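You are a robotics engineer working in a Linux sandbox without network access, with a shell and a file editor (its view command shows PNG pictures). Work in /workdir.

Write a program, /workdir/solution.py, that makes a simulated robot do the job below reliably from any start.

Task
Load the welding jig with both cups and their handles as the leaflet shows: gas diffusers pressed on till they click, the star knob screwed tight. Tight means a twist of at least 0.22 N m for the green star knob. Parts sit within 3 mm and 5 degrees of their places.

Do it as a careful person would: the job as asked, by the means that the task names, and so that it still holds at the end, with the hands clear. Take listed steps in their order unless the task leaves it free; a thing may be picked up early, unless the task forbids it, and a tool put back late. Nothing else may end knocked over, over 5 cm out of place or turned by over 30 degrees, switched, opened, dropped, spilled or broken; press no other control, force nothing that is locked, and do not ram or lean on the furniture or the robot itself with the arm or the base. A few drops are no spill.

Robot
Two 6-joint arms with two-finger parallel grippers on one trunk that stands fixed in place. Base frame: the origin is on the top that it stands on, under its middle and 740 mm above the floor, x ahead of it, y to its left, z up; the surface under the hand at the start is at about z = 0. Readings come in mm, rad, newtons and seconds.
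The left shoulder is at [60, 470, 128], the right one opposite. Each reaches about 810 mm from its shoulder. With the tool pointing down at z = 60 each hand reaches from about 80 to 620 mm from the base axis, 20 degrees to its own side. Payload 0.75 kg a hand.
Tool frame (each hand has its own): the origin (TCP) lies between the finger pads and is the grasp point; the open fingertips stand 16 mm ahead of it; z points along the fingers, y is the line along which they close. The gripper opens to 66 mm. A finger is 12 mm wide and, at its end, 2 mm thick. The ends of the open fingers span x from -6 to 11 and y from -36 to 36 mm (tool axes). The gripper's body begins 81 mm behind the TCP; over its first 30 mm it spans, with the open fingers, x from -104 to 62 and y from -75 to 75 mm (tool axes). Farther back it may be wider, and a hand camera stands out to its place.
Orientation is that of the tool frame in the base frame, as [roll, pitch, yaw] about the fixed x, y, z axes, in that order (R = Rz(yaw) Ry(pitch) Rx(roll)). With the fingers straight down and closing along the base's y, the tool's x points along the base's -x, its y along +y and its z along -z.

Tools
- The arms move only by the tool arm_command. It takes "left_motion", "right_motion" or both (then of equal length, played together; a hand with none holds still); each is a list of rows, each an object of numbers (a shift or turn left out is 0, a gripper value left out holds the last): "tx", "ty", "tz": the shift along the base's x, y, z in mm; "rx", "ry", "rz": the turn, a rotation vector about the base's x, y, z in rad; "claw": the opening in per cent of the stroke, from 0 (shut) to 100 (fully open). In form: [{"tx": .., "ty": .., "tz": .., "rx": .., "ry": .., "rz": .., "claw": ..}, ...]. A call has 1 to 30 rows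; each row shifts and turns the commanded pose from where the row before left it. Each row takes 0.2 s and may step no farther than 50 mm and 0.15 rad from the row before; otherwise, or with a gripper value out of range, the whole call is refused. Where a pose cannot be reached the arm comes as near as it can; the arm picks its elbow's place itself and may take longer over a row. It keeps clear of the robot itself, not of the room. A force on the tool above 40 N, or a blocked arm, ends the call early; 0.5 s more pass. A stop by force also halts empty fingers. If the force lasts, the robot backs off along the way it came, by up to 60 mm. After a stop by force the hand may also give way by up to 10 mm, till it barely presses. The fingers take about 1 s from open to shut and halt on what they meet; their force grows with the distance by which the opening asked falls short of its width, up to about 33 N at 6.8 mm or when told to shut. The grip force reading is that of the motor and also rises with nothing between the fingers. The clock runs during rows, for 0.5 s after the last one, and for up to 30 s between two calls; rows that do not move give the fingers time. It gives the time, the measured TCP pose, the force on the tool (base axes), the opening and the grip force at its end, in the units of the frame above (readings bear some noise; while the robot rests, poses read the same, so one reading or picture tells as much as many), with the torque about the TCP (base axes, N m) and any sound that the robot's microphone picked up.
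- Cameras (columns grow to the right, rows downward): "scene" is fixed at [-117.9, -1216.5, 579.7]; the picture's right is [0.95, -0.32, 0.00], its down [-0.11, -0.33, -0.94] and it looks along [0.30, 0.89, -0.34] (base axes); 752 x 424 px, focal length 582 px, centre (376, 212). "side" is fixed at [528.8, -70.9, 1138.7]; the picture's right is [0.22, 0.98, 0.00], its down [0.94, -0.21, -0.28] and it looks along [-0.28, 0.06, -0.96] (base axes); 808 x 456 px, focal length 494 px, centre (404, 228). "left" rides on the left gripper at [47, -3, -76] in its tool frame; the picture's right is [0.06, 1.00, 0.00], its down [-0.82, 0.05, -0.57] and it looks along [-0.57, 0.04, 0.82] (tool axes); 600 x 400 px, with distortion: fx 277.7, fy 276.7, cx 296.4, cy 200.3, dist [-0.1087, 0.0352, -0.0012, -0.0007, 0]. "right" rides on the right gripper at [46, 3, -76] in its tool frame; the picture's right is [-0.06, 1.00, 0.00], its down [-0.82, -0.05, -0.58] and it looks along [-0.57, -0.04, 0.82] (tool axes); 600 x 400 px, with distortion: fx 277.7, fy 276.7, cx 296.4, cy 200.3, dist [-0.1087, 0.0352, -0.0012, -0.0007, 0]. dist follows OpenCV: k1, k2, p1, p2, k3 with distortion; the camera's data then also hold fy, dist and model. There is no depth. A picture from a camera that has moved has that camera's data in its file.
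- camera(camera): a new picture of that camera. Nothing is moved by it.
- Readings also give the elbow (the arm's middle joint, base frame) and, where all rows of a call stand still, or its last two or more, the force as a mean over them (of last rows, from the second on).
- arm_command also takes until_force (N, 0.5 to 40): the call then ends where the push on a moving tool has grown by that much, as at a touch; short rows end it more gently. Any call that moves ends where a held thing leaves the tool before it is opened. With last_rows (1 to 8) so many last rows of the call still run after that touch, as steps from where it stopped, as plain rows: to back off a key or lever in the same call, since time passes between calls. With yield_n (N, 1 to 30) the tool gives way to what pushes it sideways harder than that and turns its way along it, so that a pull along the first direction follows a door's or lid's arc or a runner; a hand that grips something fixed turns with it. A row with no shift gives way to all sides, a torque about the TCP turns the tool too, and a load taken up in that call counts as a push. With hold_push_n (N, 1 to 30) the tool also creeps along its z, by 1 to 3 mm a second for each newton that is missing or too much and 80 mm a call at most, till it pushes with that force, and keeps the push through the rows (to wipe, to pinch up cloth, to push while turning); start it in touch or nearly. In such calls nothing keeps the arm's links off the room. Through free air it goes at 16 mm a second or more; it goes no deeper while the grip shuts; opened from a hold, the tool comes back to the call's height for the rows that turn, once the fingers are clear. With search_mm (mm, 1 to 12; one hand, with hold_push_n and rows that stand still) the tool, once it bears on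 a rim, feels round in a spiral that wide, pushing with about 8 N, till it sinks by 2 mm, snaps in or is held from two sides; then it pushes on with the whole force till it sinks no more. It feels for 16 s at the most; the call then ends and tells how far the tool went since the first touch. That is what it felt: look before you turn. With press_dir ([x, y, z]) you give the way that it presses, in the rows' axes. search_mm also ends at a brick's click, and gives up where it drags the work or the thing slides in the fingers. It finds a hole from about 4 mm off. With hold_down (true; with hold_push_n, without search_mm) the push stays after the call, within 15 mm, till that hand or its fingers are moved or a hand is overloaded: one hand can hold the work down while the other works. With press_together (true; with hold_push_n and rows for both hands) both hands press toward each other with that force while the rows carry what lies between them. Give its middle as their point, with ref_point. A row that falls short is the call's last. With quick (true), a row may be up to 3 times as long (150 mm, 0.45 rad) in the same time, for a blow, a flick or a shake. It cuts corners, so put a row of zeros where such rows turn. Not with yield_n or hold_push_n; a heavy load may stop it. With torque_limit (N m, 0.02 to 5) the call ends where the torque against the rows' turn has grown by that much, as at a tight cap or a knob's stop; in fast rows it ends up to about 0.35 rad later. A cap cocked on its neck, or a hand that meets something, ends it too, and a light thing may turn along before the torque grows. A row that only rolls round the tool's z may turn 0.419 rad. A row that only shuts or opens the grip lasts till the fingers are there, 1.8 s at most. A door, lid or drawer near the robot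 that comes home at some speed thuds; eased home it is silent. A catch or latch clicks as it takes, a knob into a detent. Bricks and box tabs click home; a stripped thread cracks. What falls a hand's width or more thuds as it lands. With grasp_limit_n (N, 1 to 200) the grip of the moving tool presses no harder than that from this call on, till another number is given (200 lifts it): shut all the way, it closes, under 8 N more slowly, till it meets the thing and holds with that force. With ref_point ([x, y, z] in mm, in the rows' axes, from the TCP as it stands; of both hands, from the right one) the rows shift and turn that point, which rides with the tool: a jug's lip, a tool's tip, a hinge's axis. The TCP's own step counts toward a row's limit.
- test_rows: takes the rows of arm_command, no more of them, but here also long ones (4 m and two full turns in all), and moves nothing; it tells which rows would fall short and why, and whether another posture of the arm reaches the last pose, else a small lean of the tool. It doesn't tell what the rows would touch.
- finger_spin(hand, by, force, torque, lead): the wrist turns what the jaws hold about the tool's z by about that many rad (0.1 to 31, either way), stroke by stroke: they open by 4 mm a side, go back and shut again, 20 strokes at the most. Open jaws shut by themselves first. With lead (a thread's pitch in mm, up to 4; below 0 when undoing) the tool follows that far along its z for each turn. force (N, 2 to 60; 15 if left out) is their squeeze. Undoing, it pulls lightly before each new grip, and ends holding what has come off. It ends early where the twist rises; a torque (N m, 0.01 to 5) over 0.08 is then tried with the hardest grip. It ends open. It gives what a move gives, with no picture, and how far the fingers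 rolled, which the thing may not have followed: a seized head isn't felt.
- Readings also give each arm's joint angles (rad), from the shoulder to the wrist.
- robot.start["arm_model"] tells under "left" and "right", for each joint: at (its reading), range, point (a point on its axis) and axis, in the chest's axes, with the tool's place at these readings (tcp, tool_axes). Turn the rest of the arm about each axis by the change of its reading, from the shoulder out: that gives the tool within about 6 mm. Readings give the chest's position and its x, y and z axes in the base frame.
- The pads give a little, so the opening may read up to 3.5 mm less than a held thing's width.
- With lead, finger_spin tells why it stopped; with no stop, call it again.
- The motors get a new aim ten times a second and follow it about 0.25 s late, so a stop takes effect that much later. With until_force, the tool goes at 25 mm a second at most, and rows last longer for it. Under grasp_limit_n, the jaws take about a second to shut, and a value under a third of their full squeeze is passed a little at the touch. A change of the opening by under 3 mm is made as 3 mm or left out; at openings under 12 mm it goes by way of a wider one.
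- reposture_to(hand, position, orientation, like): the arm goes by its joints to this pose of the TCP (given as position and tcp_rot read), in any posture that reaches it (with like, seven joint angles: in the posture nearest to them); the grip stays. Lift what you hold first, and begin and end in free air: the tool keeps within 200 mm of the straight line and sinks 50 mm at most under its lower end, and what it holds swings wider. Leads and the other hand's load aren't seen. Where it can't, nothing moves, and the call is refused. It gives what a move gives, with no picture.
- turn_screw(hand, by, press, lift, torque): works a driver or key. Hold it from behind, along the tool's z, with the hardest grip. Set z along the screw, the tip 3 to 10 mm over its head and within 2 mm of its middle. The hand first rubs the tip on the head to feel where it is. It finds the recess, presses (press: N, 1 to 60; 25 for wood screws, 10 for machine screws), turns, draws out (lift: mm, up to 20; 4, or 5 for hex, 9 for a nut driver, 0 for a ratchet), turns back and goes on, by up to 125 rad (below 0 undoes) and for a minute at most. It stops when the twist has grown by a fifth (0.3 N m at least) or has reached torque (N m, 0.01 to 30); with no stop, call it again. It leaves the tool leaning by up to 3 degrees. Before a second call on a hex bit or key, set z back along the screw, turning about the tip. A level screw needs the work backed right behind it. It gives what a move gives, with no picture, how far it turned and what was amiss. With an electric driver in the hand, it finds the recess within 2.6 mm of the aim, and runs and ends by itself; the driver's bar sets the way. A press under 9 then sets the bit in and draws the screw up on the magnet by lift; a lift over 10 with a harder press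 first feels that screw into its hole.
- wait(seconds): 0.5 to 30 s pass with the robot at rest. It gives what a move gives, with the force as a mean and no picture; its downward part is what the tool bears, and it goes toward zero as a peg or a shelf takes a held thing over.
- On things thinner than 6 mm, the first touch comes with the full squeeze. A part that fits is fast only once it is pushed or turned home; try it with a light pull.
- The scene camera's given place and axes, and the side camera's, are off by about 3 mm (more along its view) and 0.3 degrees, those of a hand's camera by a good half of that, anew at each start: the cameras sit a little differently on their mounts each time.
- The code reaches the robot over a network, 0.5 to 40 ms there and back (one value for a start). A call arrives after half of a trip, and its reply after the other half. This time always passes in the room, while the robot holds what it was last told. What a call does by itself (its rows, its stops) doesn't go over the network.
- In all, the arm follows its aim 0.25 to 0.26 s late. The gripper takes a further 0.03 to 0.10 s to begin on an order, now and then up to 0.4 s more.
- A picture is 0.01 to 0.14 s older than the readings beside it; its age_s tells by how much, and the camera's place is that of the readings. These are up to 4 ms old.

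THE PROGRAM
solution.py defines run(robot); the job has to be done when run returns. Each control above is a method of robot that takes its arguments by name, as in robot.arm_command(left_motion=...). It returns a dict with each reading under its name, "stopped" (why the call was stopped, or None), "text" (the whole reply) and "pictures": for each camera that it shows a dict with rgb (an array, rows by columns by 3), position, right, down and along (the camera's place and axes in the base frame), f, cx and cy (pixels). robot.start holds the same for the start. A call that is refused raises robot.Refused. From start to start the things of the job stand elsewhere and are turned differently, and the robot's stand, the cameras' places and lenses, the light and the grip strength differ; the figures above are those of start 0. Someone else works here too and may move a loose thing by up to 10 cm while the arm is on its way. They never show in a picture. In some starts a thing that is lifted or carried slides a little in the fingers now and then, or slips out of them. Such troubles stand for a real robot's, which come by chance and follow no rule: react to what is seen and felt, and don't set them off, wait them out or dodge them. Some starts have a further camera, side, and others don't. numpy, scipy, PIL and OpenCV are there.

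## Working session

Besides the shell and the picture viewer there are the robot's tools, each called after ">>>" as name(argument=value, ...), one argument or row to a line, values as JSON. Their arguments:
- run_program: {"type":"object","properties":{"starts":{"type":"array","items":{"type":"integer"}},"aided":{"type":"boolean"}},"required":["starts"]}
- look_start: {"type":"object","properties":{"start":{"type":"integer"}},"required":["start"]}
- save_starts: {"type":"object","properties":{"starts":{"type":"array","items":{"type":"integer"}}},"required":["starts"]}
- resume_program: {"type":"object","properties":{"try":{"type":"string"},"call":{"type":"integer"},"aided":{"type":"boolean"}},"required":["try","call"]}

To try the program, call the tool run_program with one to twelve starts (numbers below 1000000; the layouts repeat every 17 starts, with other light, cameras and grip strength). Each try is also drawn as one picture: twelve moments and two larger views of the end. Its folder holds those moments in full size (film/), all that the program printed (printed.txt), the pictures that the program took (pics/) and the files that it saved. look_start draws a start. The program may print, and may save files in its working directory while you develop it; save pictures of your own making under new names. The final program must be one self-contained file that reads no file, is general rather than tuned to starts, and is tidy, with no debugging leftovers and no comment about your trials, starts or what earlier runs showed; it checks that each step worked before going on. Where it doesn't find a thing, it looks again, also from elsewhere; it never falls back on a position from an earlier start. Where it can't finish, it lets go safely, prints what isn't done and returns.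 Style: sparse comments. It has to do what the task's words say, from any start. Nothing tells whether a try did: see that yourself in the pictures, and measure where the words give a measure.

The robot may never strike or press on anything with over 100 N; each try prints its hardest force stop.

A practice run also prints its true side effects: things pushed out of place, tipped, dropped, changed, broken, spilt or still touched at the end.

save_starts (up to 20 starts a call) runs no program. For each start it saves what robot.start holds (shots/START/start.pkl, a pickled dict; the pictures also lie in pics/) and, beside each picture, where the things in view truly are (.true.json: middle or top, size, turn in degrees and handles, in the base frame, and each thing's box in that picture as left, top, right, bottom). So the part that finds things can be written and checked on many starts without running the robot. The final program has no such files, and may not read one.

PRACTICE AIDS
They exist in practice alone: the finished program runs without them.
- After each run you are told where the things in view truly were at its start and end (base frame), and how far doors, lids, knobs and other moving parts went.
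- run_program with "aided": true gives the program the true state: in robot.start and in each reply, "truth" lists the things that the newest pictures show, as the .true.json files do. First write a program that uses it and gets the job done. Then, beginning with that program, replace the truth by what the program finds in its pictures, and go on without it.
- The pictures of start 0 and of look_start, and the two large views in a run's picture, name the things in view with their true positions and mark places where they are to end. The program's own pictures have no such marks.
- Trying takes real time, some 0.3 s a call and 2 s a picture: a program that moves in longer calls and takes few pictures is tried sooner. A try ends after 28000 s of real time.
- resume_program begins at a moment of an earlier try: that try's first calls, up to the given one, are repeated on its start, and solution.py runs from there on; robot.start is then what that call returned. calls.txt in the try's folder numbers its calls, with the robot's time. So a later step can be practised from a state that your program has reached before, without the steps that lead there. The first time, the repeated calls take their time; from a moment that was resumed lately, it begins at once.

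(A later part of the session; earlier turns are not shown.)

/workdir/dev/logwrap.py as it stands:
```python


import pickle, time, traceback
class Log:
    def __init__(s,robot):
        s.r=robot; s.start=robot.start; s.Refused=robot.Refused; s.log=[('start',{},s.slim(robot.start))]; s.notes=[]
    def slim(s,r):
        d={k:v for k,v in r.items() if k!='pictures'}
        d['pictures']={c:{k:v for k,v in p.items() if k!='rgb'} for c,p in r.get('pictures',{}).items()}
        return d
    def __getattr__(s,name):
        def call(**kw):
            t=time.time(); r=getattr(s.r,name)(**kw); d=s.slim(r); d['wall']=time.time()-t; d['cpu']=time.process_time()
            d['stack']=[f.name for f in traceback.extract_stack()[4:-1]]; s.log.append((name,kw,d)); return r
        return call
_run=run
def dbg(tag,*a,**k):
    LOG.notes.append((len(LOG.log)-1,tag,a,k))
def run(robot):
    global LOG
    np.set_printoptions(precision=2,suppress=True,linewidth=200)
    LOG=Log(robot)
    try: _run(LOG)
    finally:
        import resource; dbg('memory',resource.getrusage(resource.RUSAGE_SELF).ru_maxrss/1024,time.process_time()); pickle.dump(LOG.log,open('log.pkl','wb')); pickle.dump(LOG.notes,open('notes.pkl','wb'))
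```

>>> run_program(
  starts=[101,102,105,106,113,114,115,116],
)

```text
start 101: the program ran to its end; ended at 780 s after 601 calls; force stops 0; side effects: none; picture: runs/045_start101/film.png
truly, at the start (base frame, mm): copper nest middle [234.0, 257.0, 9.0], turned 7.0 degrees; blue handle block middle [18.0, 206.0, 23.0], turned -138.0 degrees; small steel cup middle [137.0, 250.0, 31.0], turned -88.0 degrees; small cup handle middle [311.0, 251.0, 6.0], turned 104.0 degrees; red pressure disc middle [271.0, 454.0, 16.0], turned 75.0 degrees; copper nest middle [153.0, -139.0, 9.0], turned -58.0 degrees; blue handle block middle [355.0, -353.0, 23.0], turned -113.0 degrees; small steel cup middle [29.0, -248.0, 31.0], turned 173.0 degrees; small cup handle middle [308.0, -188.0, 6.0], turned -136.0 degrees; red pressure disc middle [490.0, -365.0, 16.0], turned -106.0 degrees; grey clamp bar middle [341.0, 71.0, 6.0], turned 135.0 degrees; brass collar middle [367.0, 206.0, 6.0], turned -176.0 degrees; gas diffuser middle [190.0, 386.0, 27.0], turned -26.0 degrees; gas diffuser middle [373.0, -100.0, 27.0], turned 48.0 degrees; green star knob middle [321.0, -56.0, 12.0], turned -11.0 degrees; leaflet middle [550.0, -66.0, 133.0], turned -81.0 degrees
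truly, at the end (base frame, mm): copper nest middle [210.0, 110.0, 25.0], turned 97.0 degrees; blue handle block middle [210.0, 156.0, 39.0], turned 87.0 degrees; small steel cup middle [210.0, 110.0, 57.0], turned -103.0 degrees; small cup handle middle [210.0, 149.0, 60.0], turned 88.0 degrees; red pressure disc middle [209.0, 111.0, 98.0], turned 16.0 degrees; copper nest middle [210.0, -10.0, 25.0], turned -178.0 degrees; blue handle block middle [210.0, -55.0, 39.0], turned -90.0 degrees; small steel cup middle [210.0, -9.0, 57.0], turned 173.0 degrees; small cup handle middle [210.0, -48.0, 60.0], turned -92.0 degrees; red pressure disc middle [210.0, -10.0, 98.0], turned -47.0 degrees; grey clamp bar middle [210.0, 50.0, 104.0], turned 90.0 degrees; brass collar middle [210.0, 50.0, 116.0], turned 154.0 degrees; gas diffuser middle [253.0, 150.0, 48.0], turned 20.0 degrees; gas diffuser middle [253.0, -50.0, 48.0], turned -28.0 degrees; green star knob middle [210.0, 50.0, 134.0], turned 148.0 degrees; espresso mug middle [573.0, 407.0, 31.0], turned -75.0 degrees
All parts are seated.
The star knob is tight.

start 102: the program ran to its end; ended at 787 s after 544 calls; force stops 0; side effects: none; picture: runs/045_start102/film.png
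truly, at the start (base frame, mm): copper nest middle [162.0, 162.0, 9.0], turned 32.0 degrees; blue handle block middle [462.0, 143.0, 23.0], turned 159.0 degrees; small steel cup middle [285.0, 236.0, 31.0], turned 16.0 degrees; small cup handle middle [392.0, 301.0, 6.0], turned 47.0 degrees; red pressure disc middle [478.0, 314.0, 16.0], turned -73.0 degrees; copper nest middle [361.0, -269.0, 9.0], turned 174.0 degrees; blue handle block middle [357.0, -357.0, 23.0], turned -50.0 degrees; small steel cup middle [288.0, -368.0, 31.0], turned 104.0 degrees; small cup handle middle [462.0, -286.0, 6.0], turned -111.0 degrees; red pressure disc middle [498.0, -354.0, 16.0], turned 99.0 degrees; grey clamp bar middle [447.0, 11.0, 6.0], turned -135.0 degrees; brass collar middle [264.0, 147.0, 6.0], turned -109.0 degrees; gas diffuser middle [215.0, 385.0, 27.0], turned -49.0 degrees; gas diffuser middle [169.0, -290.0, 27.0], turned -10.0 degrees; green star knob middle [439.0, -176.0, 12.0], turned 177.0 degrees; leaflet middle [653.0, -69.0, 133.0], turned -88.0 degrees
truly, at the end (base frame, mm): copper nest middle [310.0, 10.0, 25.0], turned 136.0 degrees; blue handle block middle [310.0, 55.0, 39.0], turned 90.0 degrees; small steel cup middle [310.0, 10.0, 57.0], turned -29.0 degrees; small cup handle middle [310.0, -149.0, 60.0], turned -92.0 degrees; red pressure disc middle [310.0, 10.0, 98.0], turned -118.0 degrees; copper nest middle [310.0, -110.0, 25.0], turned 99.0 degrees; blue handle block middle [310.0, -156.0, 39.0], turned -90.0 degrees; small steel cup middle [310.0, -111.0, 57.0], turned 166.0 degrees; small cup handle middle [310.0, 49.0, 60.0], turned 92.0 degrees; red pressure disc middle [310.0, -111.0, 98.0], turned 144.0 degrees; grey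 clamp bar middle [310.0, -51.0, 104.0], turned -90.0 degrees; brass collar middle [310.0, -50.0, 116.0], turned -108.0 degrees; gas diffuser middle [353.0, 50.0, 48.0], turned -4.0 degrees; gas diffuser middle [353.0, -150.0, 48.0], turned -88.0 degrees; green star knob middle [310.0, -50.0, 134.0], turned -69.0 degrees
All parts are seated.
The star knob is tight.

start 105: the program ran to its end; ended at 793 s after 515 calls; force stops 0; side effects: none; picture: runs/045_start105/film.png
truly, at the start (base frame, mm): copper nest middle [487.0, 350.0, 9.0], turned 32.0 degrees; blue handle block middle [385.0, 162.0, 23.0], turned -170.0 degrees; small steel cup middle [407.0, 504.0, 31.0], turned 118.0 degrees; small cup handle middle [300.0, 195.0, 6.0], turned 91.0 degrees; red pressure disc middle [210.0, 246.0, 16.0], turned 68.0 degrees; copper nest middle [377.0, 42.0, 9.0], turned 74.0 degrees; blue handle block middle [321.0, -193.0, 23.0], turned 142.0 degrees; small steel cup middle [266.0, -272.0, 31.0], turned 168.0 degrees; small cup handle middle [364.0, -318.0, 6.0], turned -80.0 degrees; red pressure disc middle [257.0, -400.0, 16.0], turned -100.0 degrees; grey clamp bar middle [113.0, 223.0, 6.0], turned 63.0 degrees; brass collar middle [369.0, 365.0, 6.0], turned -97.0 degrees; gas diffuser middle [451.0, 95.0, 27.0], turned 95.0 degrees; gas diffuser middle [424.0, -223.0, 27.0], turned -46.0 degrees; green star knob middle [495.0, -336.0, 12.0], turned 46.0 degrees; leaflet middle [619.0, -19.0, 133.0], turned -81.0 degrees
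truly, at the end (base frame, mm): copper nest middle [260.0, 60.0, 25.0], turned 93.0 degrees; blue handle block middle [260.0, 105.0, 39.0], turned 90.0 degrees; small steel cup middle [260.0, 60.0, 57.0], turned 29.0 degrees; red pressure disc middle [260.0, 60.0, 98.0], turned 53.0 degrees; copper nest middle [260.0, -60.0, 25.0], turned 76.0 degrees; blue handle block middle [260.0, -105.0, 39.0], turned -89.0 degrees; small steel cup middle [260.0, -59.0, 57.0], turned -147.0 degrees; small cup handle middle [260.0, -98.0, 60.0], turned -92.0 degrees; red pressure disc middle [260.0, -60.0, 98.0], turned -55.0 degrees; grey clamp bar middle [261.0, -1.0, 104.0], turned 90.0 degrees; brass collar middle [260.0, 0.0, 116.0], turned -156.0 degrees; gas diffuser middle [303.0, 100.0, 48.0], turned -26.0 degrees; gas diffuser middle [303.0, -100.0, 48.0], turned -91.0 degrees; green star knob middle [260.0, 0.0, 134.0], turned -8.0 degrees; espresso mug middle [615.0, 573.0, 31.0], turned 110.0 degrees
All parts are seated.
The star knob is tight.

start 106: the program ran to its end; ended at 891 s after 652 calls; force stops 0; side effects: none; picture: runs/045_start106/film.png
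truly, at the start (base frame, mm): copper nest middle [202.0, 460.0, 9.0], turned -9.0 degrees; blue handle block middle [431.0, -71.0, 23.0], turned -46.0 degrees; small steel cup middle [287.0, 284.0, 31.0], turned -149.0 degrees; small cup handle middle [305.0, 360.0, 6.0], turned 115.0 degrees; red pressure disc middle [466.0, 166.0, 16.0], turned 4.0 degrees; copper nest middle [261.0, -222.0, 9.0], turned 78.0 degrees; blue handle block middle [267.0, -364.0, 23.0], turned -1.0 degrees; small steel cup middle [122.0, -175.0, 31.0], turned 49.0 degrees; small cup handle middle [342.0, -169.0, 6.0], turned -103.0 degrees; red pressure disc middle [412.0, -158.0, 16.0], turned -82.0 degrees; grey clamp bar middle [405.0, 50.0, 6.0], turned -88.0 degrees; brass collar middle [438.0, 227.0, 6.0], turned -148.0 degrees; gas diffuser middle [112.0, 194.0, 27.0], turned -149.0 degrees; gas diffuser middle [185.0, -186.0, 27.0], turned 93.0 degrees; green star knob middle [91.0, -278.0, 12.0], turned -149.0 degrees; leaflet middle [612.0, 62.0, 133.0], turned -91.0 degrees
truly, at the end (base frame, mm): copper nest middle [260.0, 110.0, 25.0], turned 52.0 degrees; blue handle block middle [260.0, 155.0, 39.0], turned 90.0 degrees; small steel cup middle [260.0, 109.0, 57.0], turned 166.0 degrees; small cup handle middle [260.0, 148.0, 60.0], turned 92.0 degrees; red pressure disc middle [260.0, 110.0, 98.0], turned -11.0 degrees; copper nest middle [260.0, -10.0, 25.0], turned -12.0 degrees; blue handle block middle [260.0, -56.0, 39.0], turned -90.0 degrees; small steel cup middle [260.0, -10.0, 57.0], turned 64.0 degrees; small cup handle middle [260.0, -49.0, 60.0], turned -91.0 degrees; red pressure disc middle [260.0, -10.0, 98.0], turned 7.0 degrees; grey clamp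 bar middle [259.0, 51.0, 104.0], turned -90.0 degrees; brass collar middle [260.0, 50.0, 116.0], turned 167.0 degrees; gas diffuser middle [303.0, 150.0, 48.0], turned -59.0 degrees; gas diffuser middle [303.0, -50.0, 48.0], turned 62.0 degrees; green star knob middle [260.0, 50.0, 134.0], turned 152.0 degrees; espresso mug middle [623.0, 407.0, 31.0], turned -75.0 degrees
the cup handle does not lie where it did
All parts are seated.
The star knob is tight.

start 113: the program ran to its end; ended at 794 s after 628 calls; force stops 0; side effects: none; picture: runs/045_start113/film.png
truly, at the start (base frame, mm): copper nest middle [197.0, 379.0, 9.0], turned 58.0 degrees; blue handle block middle [430.0, 62.0, 23.0], turned -119.0 degrees; small steel cup middle [170.0, 121.0, 31.0], turned 62.0 degrees; small cup handle middle [329.0, 223.0, 6.0], turned 77.0 degrees; red pressure disc middle [274.0, 111.0, 16.0], turned -40.0 degrees; copper nest middle [425.0, -223.0, 9.0], turned 99.0 degrees; blue handle block middle [337.0, -307.0, 23.0], turned -19.0 degrees; small steel cup middle [200.0, -473.0, 31.0], turned 53.0 degrees; small cup handle middle [246.0, -372.0, 6.0], turned -76.0 degrees; red pressure disc middle [507.0, -344.0, 16.0], turned 0.0 degrees; grey clamp bar middle [399.0, -56.0, 6.0], turned -125.0 degrees; brass collar middle [360.0, 50.0, 6.0], turned -32.0 degrees; gas diffuser middle [355.0, 140.0, 27.0], turned 48.0 degrees; gas diffuser middle [233.0, -548.0, 27.0], turned -122.0 degrees; green star knob middle [391.0, -455.0, 12.0], turned -178.0 degrees; leaflet middle [591.0, -78.0, 133.0], turned -91.0 degrees
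truly, at the end (base frame, mm): copper nest middle [260.0, -40.0, 25.0], turned 147.0 degrees; blue handle block middle [260.0, 6.0, 39.0], turned 90.0 degrees; small steel cup middle [260.0, -40.0, 57.0], turned 47.0 degrees; small cup handle middle [260.0, -1.0, 60.0], turned 91.0 degrees; red pressure disc middle [260.0, -40.0, 98.0], turned -55.0 degrees; copper nest middle [260.0, -160.0, 25.0], turned -6.0 degrees; blue handle block middle [260.0, -205.0, 39.0], turned -89.0 degrees; small steel cup middle [260.0, -160.0, 57.0], turned 144.0 degrees; small cup handle middle [260.0, -199.0, 60.0], turned -89.0 degrees; red pressure disc middle [260.0, -160.0, 98.0], turned -31.0 degrees; grey clamp bar middle [259.0, -101.0, 104.0], turned -90.0 degrees; brass collar middle [260.0, -100.0, 116.0], turned 28.0 degrees; gas diffuser middle [303.0, 0.0, 48.0], turned -71.0 degrees; gas diffuser middle [303.0, -200.0, 48.0], turned -109.0 degrees; green star knob middle [260.0, -100.0, 134.0], turned 142.0 degrees; espresso mug middle [615.0, 473.0, 31.0], turned 110.0 degrees
All parts are seated.
The star knob is tight.

start 114: the program ran to its end; ended at 841 s after 728 calls; force stops 0; side effects: none; picture: runs/045_start114/film.png
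truly, at the start (base frame, mm): copper nest middle [305.0, 166.0, 9.0], turned 31.0 degrees; blue handle block middle [333.0, 316.0, 23.0], turned 121.0 degrees; small steel cup middle [188.0, 262.0, 31.0], turned 125.0 degrees; small cup handle middle [504.0, 188.0, 6.0], turned 114.0 degrees; red pressure disc middle [178.0, 390.0, 16.0], turned 112.0 degrees; copper nest middle [464.0, -365.0, 9.0], turned -45.0 degrees; blue handle block middle [259.0, -362.0, 23.0], turned -59.0 degrees; small steel cup middle [198.0, -487.0, 31.0], turned -30.0 degrees; small cup handle middle [345.0, -366.0, 6.0], turned -83.0 degrees; red pressure disc middle [105.0, -218.0, 16.0], turned 169.0 degrees; grey clamp bar middle [411.0, -137.0, 6.0], turned -115.0 degrees; brass collar middle [102.0, 57.0, 6.0], turned 144.0 degrees; gas diffuser middle [614.0, 226.0, 27.0], turned -74.0 degrees; gas diffuser middle [393.0, -401.0, 27.0], turned 164.0 degrees; green star knob middle [257.0, -287.0, 12.0], turned 124.0 degrees
truly, at the end (base frame, mm): copper nest middle [260.0, 10.0, 25.0], turned 122.0 degrees; blue handle block middle [260.0, 56.0, 39.0], turned 90.0 degrees; small steel cup middle [260.0, 10.0, 57.0], turned 99.0 degrees; small cup handle middle [260.0, 49.0, 60.0], turned 93.0 degrees; red pressure disc middle [260.0, 10.0, 98.0], turned -38.0 degrees; copper nest middle [260.0, -110.0, 25.0], turned -91.0 degrees; blue handle block middle [260.0, -156.0, 39.0], turned -90.0 degrees; small steel cup middle [260.0, -110.0, 57.0], turned 60.0 degrees; small cup handle middle [259.0, -149.0, 60.0], turned -90.0 degrees; red pressure disc middle [260.0, -110.0, 98.0], turned 154.0 degrees; grey clamp bar middle [260.0, -51.0, 104.0], turned -90.0 degrees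; brass collar middle [260.0, -50.0, 116.0], turned 144.0 degrees; gas diffuser middle [303.0, 50.0, 48.0], turned 106.0 degrees; gas diffuser middle [303.0, -150.0, 48.0], turned 133.0 degrees; green star knob middle [260.0, -50.0, 134.0], turned 45.0 degrees; espresso mug middle [615.0, 523.0, 31.0], turned 110.0 degrees
the copper nest does not lie where it did
the left arm stopped: stopped in row 6 (left hand): the held thing left the tool; the commanded pose is now the measured one
All parts are seated.
The star knob is tight.

start 115: the program ran to its end; ended at 877 s after 614 calls; force stops 0; side effects: none; picture: runs/045_start115/film.png
truly, at the start (base frame, mm): copper nest middle [367.0, 250.0, 9.0], turned -49.0 degrees; blue handle block middle [520.0, 169.0, 23.0], turned 179.0 degrees; small steel cup middle [321.0, 93.0, 31.0], turned -24.0 degrees; small cup handle middle [330.0, 173.0, 6.0], turned 72.0 degrees; red pressure disc middle [202.0, 133.0, 16.0], turned -75.0 degrees; copper nest middle [423.0, -198.0, 9.0], turned -75.0 degrees; blue handle block middle [225.0, -524.0, 23.0], turned 86.0 degrees; small steel cup middle [427.0, -326.0, 31.0], turned 175.0 degrees; small cup handle middle [405.0, -411.0, 6.0], turned -91.0 degrees; red pressure disc middle [390.0, -517.0, 16.0], turned -14.0 degrees; grey clamp bar middle [489.0, 48.0, 6.0], turned -91.0 degrees; brass collar middle [436.0, 36.0, 6.0], turned 40.0 degrees; gas diffuser middle [116.0, 257.0, 27.0], turned 80.0 degrees; gas diffuser middle [209.0, -609.0, 27.0], turned -45.0 degrees; green star knob middle [508.0, -410.0, 12.0], turned 51.0 degrees; leaflet middle [650.0, -245.0, 133.0], turned -90.0 degrees
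truly, at the end (base frame, mm): copper nest middle [310.0, -90.0, 25.0], turned 147.0 degrees; blue handle block middle [310.0, -44.0, 39.0], turned 90.0 degrees; small steel cup middle [310.0, -90.0, 57.0], turned 66.0 degrees; small cup handle middle [310.0, -52.0, 60.0], turned 91.0 degrees; red pressure disc middle [310.0, -210.0, 98.0], turned -105.0 degrees; copper nest middle [310.0, -210.0, 25.0], turned -149.0 degrees; blue handle block middle [310.0, -255.0, 39.0], turned -90.0 degrees; small steel cup middle [310.0, -210.0, 57.0], turned -105.0 degrees; small cup handle middle [310.0, -248.0, 60.0], turned -91.0 degrees; red pressure disc middle [310.0, -90.0, 98.0], turned 61.0 degrees; grey clamp bar middle [310.0, -150.0, 104.0], turned 90.0 degrees; brass collar middle [310.0, -150.0, 116.0], turned 25.0 degrees; gas diffuser middle [353.0, -50.0, 48.0], turned -133.0 degrees; gas diffuser middle [353.0, -250.0, 48.0], turned -16.0 degrees; green star knob middle [310.0, -150.0, 134.0], turned 4.0 degrees
All parts are seated.
The star knob is tight.

start 116: the program ran to its end; ended at 838 s after 669 calls; force stops 0; side effects: none; picture: runs/045_start116/film.png
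truly, at the start (base frame, mm): copper nest middle [201.0, 298.0, 9.0], turned -13.0 degrees; blue handle block middle [307.0, 446.0, 23.0], turned -67.0 degrees; small steel cup middle [403.0, 341.0, 31.0], turned -99.0 degrees; small cup handle middle [307.0, 348.0, 6.0], turned 59.0 degrees; red pressure disc middle [226.0, 398.0, 16.0], turned -146.0 degrees; copper nest middle [146.0, -179.0, 9.0], turned -171.0 degrees; blue handle block middle [105.0, -353.0, 23.0], turned 92.0 degrees; small steel cup middle [403.0, -228.0, 31.0], turned 20.0 degrees; small cup handle middle [270.0, -290.0, 6.0], turned -99.0 degrees; red pressure disc middle [254.0, -198.0, 16.0], turned -43.0 degrees; grey clamp bar middle [360.0, 120.0, 6.0], turned -100.0 degrees; brass collar middle [97.0, 116.0, 6.0], turned 30.0 degrees; gas diffuser middle [210.0, 466.0, 27.0], turned -78.0 degrees; gas diffuser middle [450.0, -378.0, 27.0], turned -65.0 degrees; green star knob middle [352.0, -89.0, 12.0], turned 160.0 degrees; espresso mug middle [573.0, 407.0, 31.0], turned -75.0 degrees
truly, at the end (base frame, mm): copper nest middle [210.0, 110.0, 25.0], turned 77.0 degrees; blue handle block middle [210.0, 155.0, 39.0], turned 90.0 degrees; small steel cup middle [210.0, 110.0, 57.0], turned -174.0 degrees; small cup handle middle [210.0, 149.0, 60.0], turned 92.0 degrees; red pressure disc middle [209.0, 110.0, 98.0], turned -176.0 degrees; copper nest middle [210.0, -10.0, 25.0], turned 69.0 degrees; blue handle block middle [210.0, -56.0, 39.0], turned -90.0 degrees; small steel cup middle [210.0, -10.0, 57.0], turned 80.0 degrees; small cup handle middle [210.0, -49.0, 60.0], turned -89.0 degrees; red pressure disc middle [209.0, -10.0, 98.0], turned -28.0 degrees;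 grey clamp bar middle [210.0, 51.0, 104.0], turned -90.0 degrees; brass collar middle [210.0, 50.0, 116.0], turned 90.0 degrees; gas diffuser middle [253.0, 150.0, 48.0], turned -63.0 degrees; gas diffuser middle [253.0, -50.0, 48.0], turned -94.0 degrees; green star knob middle [210.0, 50.0, 134.0], turned 105.0 degrees; espresso mug middle [573.0, 407.0, 31.0], turned -75.0 degrees
All parts are seated.
The star knob is tight.
```

```bash
cd /workdir && ls && wc -l src/*.py && cat dev/build.sh && grep -n "dbg" src/*.py | head -80
```

```text
__pycache__
dev
pics
runs
shots
solution.py
src
start0
   94 src/a_geom.py
  131 src/b_shapes.py
  184 src/c_parts.py
  207 src/d_vision.py
   37 src/e_kin.py
  319 src/f_arm.py
  230 src/g_bench.py
  191 src/h_plan.py
  543 src/i_job.py
 1936 total
#!/bin/bash
cd /workdir; cat src/[a-y]_*.py "$@" dev/logwrap.py > solution.py; python3 -m py_compile solution.py
src/f_arm.py:275:            dbg('nudge', error)
src/g_bench.py:227:    dbg('likeliest', kind.name, len(finders), [(round(float(m), 2), round(float(p.quality), 2), *p.pose[2, :3].round(1).tolist(), *p.pose[:2, 2].round(1).tolist()) for m, p in sorted(found, key=lambda pair: -pair[0])])
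src/i_job.py:60:            dbg('trouble', str(trouble))
src/i_job.py:98:        dbg('jig', arm.name, fit.support, fit.length, to_twist(inv(arm.pose) @ inv(fit.pose) @ inv(arm.mount())))
src/i_job.py:103:        dbg('view', view.pose, arm.gain, arm.level, arm.mount(), arm.opening, arm.base())
src/i_job.py:147:                dbg('survey')
src/i_job.py:164:                dbg('seen', kind.name, part.quality, part.pose)
src/i_job.py:187:                dbg('seen', kind.name, part.quality, part.pose, float(kind.tilt(part.pose)))
src/i_job.py:218:        dbg('fit', part.kind.name, fit.support, fit.length, fit.pose, gap(pose, view.pose @ fit.pose), fit.score)
src/i_job.py:233:        dbg('hover', kind.name, support, finder.overlap(kind, pose, 0)[0], finder.merit(Part(kind, pose, 0.0)), gap(planned, pose))
src/i_job.py:256:        dbg('inhand', part.kind.name, fit.support, gap(part.in_hand, arm.mount() @ fit.pose), arm.opening)
src/i_job.py:279:        dbg('share', kind.name, fit.support, float(fit.share_of(kind.tone)), fit.length)
src/i_job.py:284:        dbg('check', kind.name, fit.support, np.r_[off, turned])
src/i_job.py:306:        dbg('grip', part.kind.name, arm.opening, gap(arm.pose, T))
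src/i_job.py:347:                dbg('sink', aim, gap(move.seat, arm.pose @ part.in_hand))
src/i_job.py:360:            dbg('over', gap(move.seat, arm.pose @ part.in_hand))
src/i_job.py:364:                dbg('down', gap(move.seat, arm.pose @ part.in_hand))
src/i_job.py:384:            dbg('press', push, gap(T, arm.pose), arm.reply[arm.name + '_ft_force'], arm.opening, arm.sounds)
src/i_job.py:420:            dbg('stroke', whole, arm.q[5], arm.twist, arm.opening, gap(seat, knob.pose)[2])
src/i_job.py:423:                dbg('twist', arm.q[5], arm.twist, arm.opening)
src/i_job.py:438:        dbg('move', part.kind.name, move.arm.name, move.cost, move.seat is not None, move.grasp.pose, move.source, move.target)
src/i_job.py:498:                dbg('trouble', str(trouble))
```

```bash
cd /workdir && cat src/a_geom.py src/b_shapes.py src/c_parts.py
```

```text
"""Loads cup jig 417: nests, blocks, diffusers, cups, handles, discs, bar, collar, star knob.

The arms' readings are only roughly true, so every grasp and every fit is steered by the hand
camera: edge models of the jig and of the parts give their poses relative to the hand.
Lengths are in mm, angles in rad; a pose is a 4 x 4 matrix.
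"""
import collections
import contextlib
import functools
import itertools
import re

import cv2
import numpy as np
from scipy.spatial import ConvexHull, cKDTree
from scipy.spatial.transform import Rotation

norm = np.linalg.norm
inv = np.linalg.inv
UP = np.array([0.0, 0.0, 1.0])


# ---------------------------------------------------------------- poses

def shift(x=0.0, y=0.0, z=0.0):
    T = np.eye(4)
    T[:3, 3] = x, y, z
    return T


def turn(x=0.0, y=0.0, z=0.0):
    T = np.eye(4)
    T[:3, :3] = cv2.Rodrigues(np.array([x, y, z], float))[0]
    return T


def from_twist(t):
    return shift(*t[:3]) @ turn(*t[3:6])


def rotvec(T):
    return Rotation.from_matrix(T[:3, :3]).as_rotvec()


def to_twist(T):
    return np.r_[T[:3, 3], rotvec(T)]


def gap(A, B):
    """Shift and turn, in the outer axes, that take pose A to pose B."""
    return np.r_[B[:3, 3] - A[:3, 3], rotvec(B[:3, :3] @ A[:3, :3].T)]


def moved(A, step):
    B = turn(*step[3:]) @ A
    B[:3, 3] = A[:3, 3] + step[:3]
    return B


def between(A, B, step):
    """Poses along the straight way from A to B, ending with B."""
    way = gap(A, B)
    count = int(max(norm(way[:3]) / step, norm(way[3:]) / 0.12)) + 1
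    return [moved(A, way * k / count) for k in range(1, count + 1)]


def respread(T, spread):
    """A spread of twists given in frame T, as it shows in the frame that T is given in."""
    return np.array([to_twist(T @ from_twist(0.01 * s) @ inv(T)) for s in np.diag(spread)]).T * 100


def apply(T, P):
    return np.asarray(P) @ T[:3, :3].T + T[:3, 3]


def wrap(angle, period=2 * np.pi):
    return (angle + period / 2) % period - period / 2


def yaw_of(T):
    return np.arctan2(T[1, 0], T[0, 0])


def tilt_of(T):
    return np.arccos(np.clip(T[2, 2], -1, 1))


def ramp(x, zero, one):
    return np.clip((x - zero) / (one - zero), 0, 1)


DOWN = turn(y=np.pi)


# ---------------------------------------------------------------- shapes

BEVEL = 0.2


class Solid:
    """A convex body, with points sampled along its edges."""

    def __init__(self, corners, tone=None, spacing=1.5):
        hull = ConvexHull(np.asarray(corners, float))
        self.corners, self.tone = hull.points[hull.vertices], tone
        self.planes = np.unique(hull.equations.round(5), axis=0)
        self.centre = (self.corners.min(0) + self.corners.max(0)) / 2
        self.radius = norm(self.corners - self.centre, axis=1).max()
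        rows = []
        for face, k in np.argwhere(hull.neighbors > np.arange(len(hull.neighbors))[:, None]) if tone else ():
            n1, n2 = hull.equations[[face, hull.neighbors[face, k]], :3]
            if n1 @ n2 < 0.9999:
                a, b = hull.points[np.delete(hull.simplices[face], k)]
                length = norm(b - a)
                count = max(1, round(length / spacing))
                at = a + (np.arange(count)[:, None] + 0.5) / count * (b - a)
                rows.append(np.c_[at, np.tile(np.r_[(b - a) / length, n1, n2, length / count], (count, 1))])
        self.edges = np.vstack(rows) if rows else np.zeros((0, 13))
        self.sharp = (self.edges[:, 6:9] * self.edges[:, 9:12]).sum(1) < 0.5

    def edges_from(self, eye):
        """The silhouette and the creases that face the eye, as rows of point, tangent, outward direction, length."""
        e = self.edges
        ray = eye - e[:, :3]
        ray /= norm(ray, axis=1)[:, None]
        a, b = (ray * e[:, 6:9]).sum(1), (ray * e[:, 9:12]).sum(1)
        out = np.cross(e[:, 3:6], ray)
        out *= (np.sign((out * (e[:, 6:9] + e[:, 9:12])).sum(1) + 1e-9) / (norm(out, axis=1) + 1e-9))[:, None]
        rows = np.c_[e[:, :6], out, e[:, 12]]
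        rows[self.sharp, :3] -= BEVEL / 2 * (e[self.sharp, 6:9] + e[self.sharp, 9:12])
        return rows[(a > 0) != (b > 0)], rows[(a > 0.12) & (b > 0.12) & self.sharp]

    def hides(self, eye, P, grow=0.0, far=1.0):
        """Which sight lines from eye to P (prolonged far times) pass through the body."""
        ray, to = P - eye, self.centre - eye
        near = to @ to - (ray @ to) ** 2 / (ray * ray).sum(1) < (self.radius + 2 * abs(grow)) ** 2
        if near.any():
            slope = ray[near] @ self.planes[:, :3].T + 1e-12
            t = (grow - self.planes[:, :3] @ eye - self.planes[:, 3]) / slope
            near[near] = np.where(slope < 0, t, 0).max(1, initial=0) < np.where(slope > 0, t, far).min(1, initial=far)
        return near

    def distance(self, P):
        return (P @ self.planes[:, :3].T + self.planes[:, 3]).max(1)

    def skin(self, spacing):
        points = []
        for a, b, c in self.corners[ConvexHull(self.corners).simplices]:
            count = int(2 * max(norm(b - a), norm(c - a)) / spacing) + 1
            u, v = np.array(np.tril_indices(count + 1))[:, :, None] / count
            points.append(a + (1 - u) * (b - a) + v * (c - a))
        return np.vstack(points)


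def box(x, y, z, tone=None, spacing=1.5):
    return Solid(list(itertools.product(x, y, z)), tone, spacing)


def circle(r, z, at=(0, 0), count=None, phase=0.0):
    a = phase + np.linspace(0, 2 * np.pi, count or int(np.clip(4 * r, 28, 72)), endpoint=False)
    return np.c_[at[0] + r * np.cos(a), at[1] + r * np.sin(a), np.full(len(a), z)]


def lathe(profile, tone=None, at=(0, 0), count=None, phase=0.0):
    count = count or len(circle(max(r for r, _ in profile), 0))
    return Solid(np.vstack([circle(r, z, at, count, phase) for r, z in profile]), tone)


def ring(r, z, tone, at=(0, 0)):
    """A level circular edge on a part's face, such as the mouth of a hole."""
    out = circle(1, 0, count=len(circle(r, 0)))
    length = np.full(len(out), 2 * np.pi * r / len(out))
    return np.c_[circle(r, z, at), np.cross(UP, out), out, length], tone


def border(x, y, z, tone):
    """A level rectangular edge, sampled sparsely so that its length does not outweigh finer marks."""
    rows = []
    for k, (out, half) in enumerate([(x, y), (y, x)] * 2):
        R = turn(z=k * np.pi / 2)[:3, :3]
        rows += [np.r_[R @ (out, along, z), R[:, 1], R[:, 0], 1.2] for along in np.arange(2 - half, half - 1, 4)]
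    return np.array(rows), tone


class Shape:
    def __init__(self, solids, marks=()):
        self.solids, self.marks = list(solids), list(marks)
        self.corners = np.vstack([s.corners for s in self.solids])
        for solid, other in itertools.permutations(self.solids, 2):
            e = solid.edges
            for way in (0.2, -0.2):
                solid.sharp &= other.distance(e[:, :3] + way * (e[:, 6:9] - e[:, 9:12])) > 0

    @functools.lru_cache(None)
    def skin(self, spacing=4.0):
        """Points all over the surface."""
        points = np.vstack([self.corners, *(s.skin(spacing) for s in self.solids)])
        return points[np.unique(np.round(points / spacing), axis=0, return_index=True)[1]]

    def distance(self, P):
        return np.min([s.distance(P) for s in self.solids], axis=0)

    def hides(self, eye, P, grow=0.0, far=1.0):
        return np.any([s.hides(eye, P, grow, far) for s in self.solids], axis=0)

    def edges(self, eye):
        """The edges that show from eye, as (rows, tone) pairs."""
        found = [(np.zeros((0, 10)), "any")]
        for solid in self.solids:
            if solid.tone:
                e, creases = solid.edges_from(eye)
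                for other in self.solids:
                    if other is not solid and len(e):
                        far = 9.0 if other.tone == solid.tone else 1.0
                        e = e[~other.hides(eye, e[:, :3] + 0.9 * e[:, 6:9] + 0.01 * (eye - e[:, :3]), far=far)]
                found.append((e, solid.tone))
                if norm(eye - solid.centre) < 210:
                    found.append((creases[~self.hides(eye, creases[:, :3], -0.5)], "any"))
        for e, tone in self.marks:
            if eye[2] > e[0, 2] + 10:
                blurred = tone == "ridge" and norm(eye - e[:, :3].mean(0)) > 230
                found.append((e[~self.hides(eye, e[:, :3] + 0.5 * UP)], "grey" if blurred else tone))
        return found


# The jig's frame is the world frame: origin on the bench under the stud, the nipples at +x.
PLATE_TOP, STUD_TOP, HANDLE_SPAN = 16.0, 135.5, 38.4
STATION, BLOCK_AT, HANDLE_AT, NIPPLE = 60.0, 105.3, 98.7, (43.0, 100.0)
SIDES = (1, -1)


def jig_shape():
    def pin(r, bottom, top, at, tone="any"):
        return lathe([(r, bottom), (r, top - 1.1), (r - 1.1, top)], tone, at)

    z = PLATE_TOP
    solids = [box((-65, 65), (-145, 145), (0, z)), lathe([(7, z), (7, z + 8)]), pin(3.95, z + 9, STUD_TOP, (0, 0))]
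    for s in SIDES:
        at = NIPPLE[0], s * NIPPLE[1]
        solids += [lathe([(9.1, z), (9.1, z + 4)], "brass", at, 6), pin(4, z + 4, z + 17, at, "brass"),
                   pin(6, z, z + 9, (0, s * STATION)), *(pin(3, z, z + 8.5, (7 * a, s * 111.5)) for a in SIDES)]
    screws = [ring(4.7, z + 0.1, "dark", (52 * a, 132 * b)) for a in SIDES for b in SIDES]
    return Shape(solids, [border(64.7, 144.7, z - 0.3, "plate"), *screws])


def block_shape():
    wall = (13, 24), (6.7, 24), (6.7, 42), (9, 45), (13, 45)
    back = (15, 24), (7, 24), (7, 45), (15, 45)
    return Shape([box((-15, 15), (-13, 13), (0, 24), "blue"),
                  Solid([(x, y, z) for y in (-6.7, 6.7) for x, z in back], "blue"),
                  *(Solid([(x, s * y, z) for x in (-15, 15) for y, z in wall], "blue") for s in SIDES)])


def handle_shape():
    """The handle as it lies on the bench: its back at +x, its legs at +y and -y."""
    bend = [(5.5 + 8.2 * np.sin(a), 11 + 8.2 * np.cos(a), np.sin(a), np.cos(a)) for a in np.linspace(0, np.pi / 2, 4)]
    path = [(-13.7, HANDLE_SPAN / 2, 0, 1)] + bend
    path += [(x, -y, nx, -ny) for x, y, nx, ny in path[::-1]]
    sections = [[(x - d * nx, y - d * ny, z) for d in (0, 2.4) for z in (-0.15, 12.15)] for x, y, nx, ny in path]
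    return Shape(Solid(a + b, "grey") for a, b in zip(sections, sections[1:]))


def knob_shape():
    lobe = [(r, s * w, z) for r, w in ((15.5, 5), (20.9, 2.65)) for s in SIDES for z in (10, 24)]
    return Shape([lathe([(8, 0), (8, 10)]), lathe([(16.5, 10), (16.5, 24)], "green"),
                  *(Solid(apply(turn(z=k * 2 * np.pi / 7), lobe), "green") for k in range(7))], [ring(4.2, 24, "dark")])


def leaflet_shape():
    """Its frame lies at the middle of the lower edge; the sheet leans back toward +x."""
    sheet = Solid([(x + d, y, z) for x, z in ((0, 1), (134, 265)) for d in (0, 1.5) for y in (-210, 210)], "plate", 6)
    return Shape([sheet, Solid([(x, y, z) for x, z in ((8, 0), (193, 0), (120, 220)) for y in (-200, 200)])])


TIP, PAD, CAMERA = np.array([[3.4, 0, 15.7], [3.4, 0, 7.7], [47, 0, -76]])
STROKE = 66.0


def finger_shape(opening, tone=None):
    """Both fingers in the tool frame, from sections of depth, half width, inner and outer face."""
    sections = (0, 5, 0, 2.2), (30, 12.3, 1.2, 10.8), (56, 22, 2.3, 21), (97, 30, 4, 24)
    return Shape(Solid([(TIP[0] + a * w, s * (opening / 2 + y), TIP[2] - depth)
                        for depth, w, *faces in sections[k:k + 2] for y in faces for a in SIDES], None if k else tone)
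                 for s in SIDES for k in range(3))


def finger_screen(opening):
    """What the fingers hide from the hand camera, with their round roots."""
    roots = [box((-5, 28), (s * opening / 2, s * (opening / 2 + 25)), (-85, -49)) for s in SIDES]
    return Shape(finger_shape(opening).solids + roots)


GRIPPER_BODY = [box((-25, 30), (-76, 76), (-130, -81)), box((25, 62), (-18, 18), (-105, -66)),
                Solid([(x, y, z) for y in (-26, 26) for x, z in
                       ((-25, -100), (-60, -81), (-80, -81), (-104, -105), (-104, -140), (-25, -150))]),
                box((-35, 35), (-35, 35), (-235, -130))]


@functools.lru_cache(None)
def hand_shape(opening):
    return Shape(finger_shape(opening).solids + GRIPPER_BODY)


JIG, LEAFLET = jig_shape(), leaflet_shape()
PLATE, PINS = Shape(JIG.solids[:1]), Shape(JIG.solids[1:])
TRUNK = Shape([lathe([(48, 0), (48, 60)]), lathe([(36, 60), (30, 105)]),
               Solid(np.vstack([circle(22, 105), circle(22, 600, (-110, 0))]))])
MUG = Shape([lathe([(52, 0), (52, 62)])])
FOOT_PLATE = Shape([lathe([(105, 0), (105, 12)])])
ARM_FOOT = Shape([lathe([(72, 12), (72, 78)]), lathe([(48, 78), (48, 175)])])


class Kind:
    """A sort of part.

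    period: the turn that maps it onto itself (0 if round).
    holds: where the pads can pinch it, as (point, closing direction, width); the first one serves to seat it.
    touch, rest: its heights over the seat when it first meets its guide and when it is let go.
    detour: (shift, height) to pass a neighbour's rim on the way down.
    falls: the tilts (degrees about x and y) in which it can come to lie when dropped.
    mouths: its dark openings, as (middle, normal, way from the middle to the brighter surface beside it).
    """

    def __init__(self, name, shape, tone, period, holds, seats, touch, rest=0.0, detour=(0, 0), reversible=False,
                 falls=(), mouths=(), mass=0.1):
        self.name, self.shape, self.tone, self.period, self.mouths, self.mass = name, shape, tone, period, mouths, mass
        self.holds, self.seats, self.touch, self.rest, self.detour = holds, seats, touch, rest, detour
        self.height = shape.corners[:, 2].max() + shape.corners[:, 2].min()
        self.radius = norm(shape.corners[:, :2], axis=1).max()
        self.stands = [turn(z=a) for a in np.arange(0, period or 0.1, min(0.27, 8 / self.radius))]
        self.falls = [turn(z=a) @ self.laid(tilt) for tilt in falls for a in np.arange(0, 6.28, np.pi / 12)]
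        self.spins = [turn(z=a) for a in np.arange(0, 6.28, period or np.pi / 12)]
        if reversible:
            self.spins += [spin @ shift(z=self.height) @ turn(x=np.pi) for spin in self.spins]

    def laid(self, tilt):
        pose = turn(*np.radians(tilt)) @ shift(z=-self.height / 2)
        return shift(z=-apply(pose, self.shape.corners)[:, 2].min()) @ pose

    def tilt(self, pose):
        return min(tilt_of(pose), tilt_of(pose @ self.spins[-1]))

    def centre(self, pose):
        return apply(pose, UP * self.height / 2)

    def mirrors(self, pose):
        """A lying cup shows no edges to rely on, only its sheen."""
        return self is CUP and self.tilt(pose) > 1

    def patches(self, pose, eye):
        """Corners (world frame) of the convex pieces that show in the part's tone."""
        if not self.mirrors(pose):
            own = [s.corners for s in self.shape.solids if s.tone == self.tone]
            return [apply(pose, P) for P in own or [e[:, :3] for e, _ in self.shape.marks]]
        foot, rim = (apply(pose, circle(r, z, count=36)) for r, z in ((24, 1), (25, 62)))
        normals, to_eye = (rim - rim.mean(0)) / 25, eye - (foot + rim) / 2
        to_eye /= norm(to_eye, axis=1)[:, None]
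        facing = (normals * to_eye).sum(1)
        skyward = np.flatnonzero((facing > 0) & (2 * facing * normals[:, 2] - to_eye[:, 2] > -0.6))
        mouth = [rim] if (eye - rim[0]) @ pose[:3, 2] > 0 or not len(skyward) else []
        return mouth + [np.vstack([(ends[k] + ends[[k - 1, (k + 1) % 36]]) / 2 for ends in (foot, rim)]) for k in skyward]


class Part:
    def __init__(self, kind, pose, quality=1.0, distance=0.0):
        self.kind, self.pose, self.quality, self.distance = kind, pose, quality, distance
        self.seated = self.snapped = False
        self.in_hand = self.origin = None


def stations(z):
    return [shift(0, s * STATION, z) for s in SIDES]


def outward(y, z):
    return [shift(0, s * y, z) @ turn(z=s * np.pi / 2) for s in SIDES]


def across(width, z, x=0.0, direction=np.pi / 2):
    return (x, 0, z), direction, width


NEST = Kind("copper nest", Shape([lathe([(29, 0), (29, 18)], "copper")]),
            "copper", 0, [across(58, 12)], stations(PLATE_TOP), 9, mass=0.28)
BLOCK = Kind("blue handle block", block_shape(), "blue", 2 * np.pi, [across(26, 16, 4.5), across(30, 16, 0, 0)],
             outward(BLOCK_AT, PLATE_TOP), 8.5, detour=(3, 18), falls=[(0, 90), (0, -90), (90, 0), (-90, 0), (0, 180)],
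             mouths=[*(((x, 0, 45), (0, 0, 1), (0, 11, 0)) for x in (-11, 0)), ((-15, 0, 33), (-1, 0, 0), (0, 10, 0))])
DIFFUSER = Kind("gas diffuser", Shape([lathe([(8.9, 0), (8.9, 25)], "brass"),
                                       lathe([(7.85, 25), (7.85, 50), (6.3, 53)], "brass")]),
                "brass", 0, [across(18, 12.5)], [shift(NIPPLE[0], s * NIPPLE[1], 21) for s in SIDES], 12,
                falls=[(0, 90), (0, 180)], mouths=[((0, 0, 0), (0, 0, -1), (0, 7, 0))])
CUP = Kind("steel cup", Shape([lathe([(25, 0), (25, 62)])], [ring(24.6, 62, "ridge")]),
           "grey", 0, [across(50, 42)], stations(26), 8, falls=[(0, 90)])
HANDLE = Kind("cup handle", handle_shape(), "grey", 2 * np.pi, [across(2, 12.7, 12.5, 0), across(38, 11.3, 1)],
              [T @ turn(x=np.pi / 2) @ shift(z=-6) for T in outward(HANDLE_AT, 59.5)], 20.5, 12, (5, 47.5), True,
              falls=[(0, 90), (0, -90), (90, 0)])
DISC = Kind("red pressure disc", Shape([lathe([(21, 0), (23, 6)]), lathe([(25, 6), (25, 16)], "red"),
                                        lathe([(7, 16), (7, 30.5), (5.5, 32)], "red")]),
            "red", 0, [across(14, 27.5)], stations(82), 6, falls=[(0, 90), (0, 141)])
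BAR = Kind("grey clamp bar", Shape([box((-80, 80), (-13, 13), (0, 12), "grey")],
                                   [ring(r, 12, "any", (x, 0)) for r, x in ((7.7, -60), (4.7, 0), (7.7, 60))]),
           "grey", np.pi, [across(26, 11.3)], [shift(z=98) @ turn(z=np.pi / 2)], STUD_TOP - 98, reversible=True,
           mass=0.39)
COLLAR = Kind("brass collar", Shape([lathe([(11, 0), (11, 12)], "brass")], [ring(4.5, 12, "dark")]),
              "brass", 0, [across(22, 11.3)], [shift(z=110)], STUD_TOP - 110, reversible=True, falls=[(0, 90)])
KNOB = Kind("green star knob", knob_shape(), "green", 2 * np.pi / 7, [across(40, 20)], [shift(z=122)],
            STUD_TOP - 122, 7.3, falls=[(0, -40), (0, -90), (0, 180)])
LEAFLET_ORDER = NEST, BLOCK, DIFFUSER, CUP, HANDLE, DISC, BAR, COLLAR, KNOB
SHOULDER, THREAD_PITCH, TIGHT = 26.5, 1.25, 0.42
```

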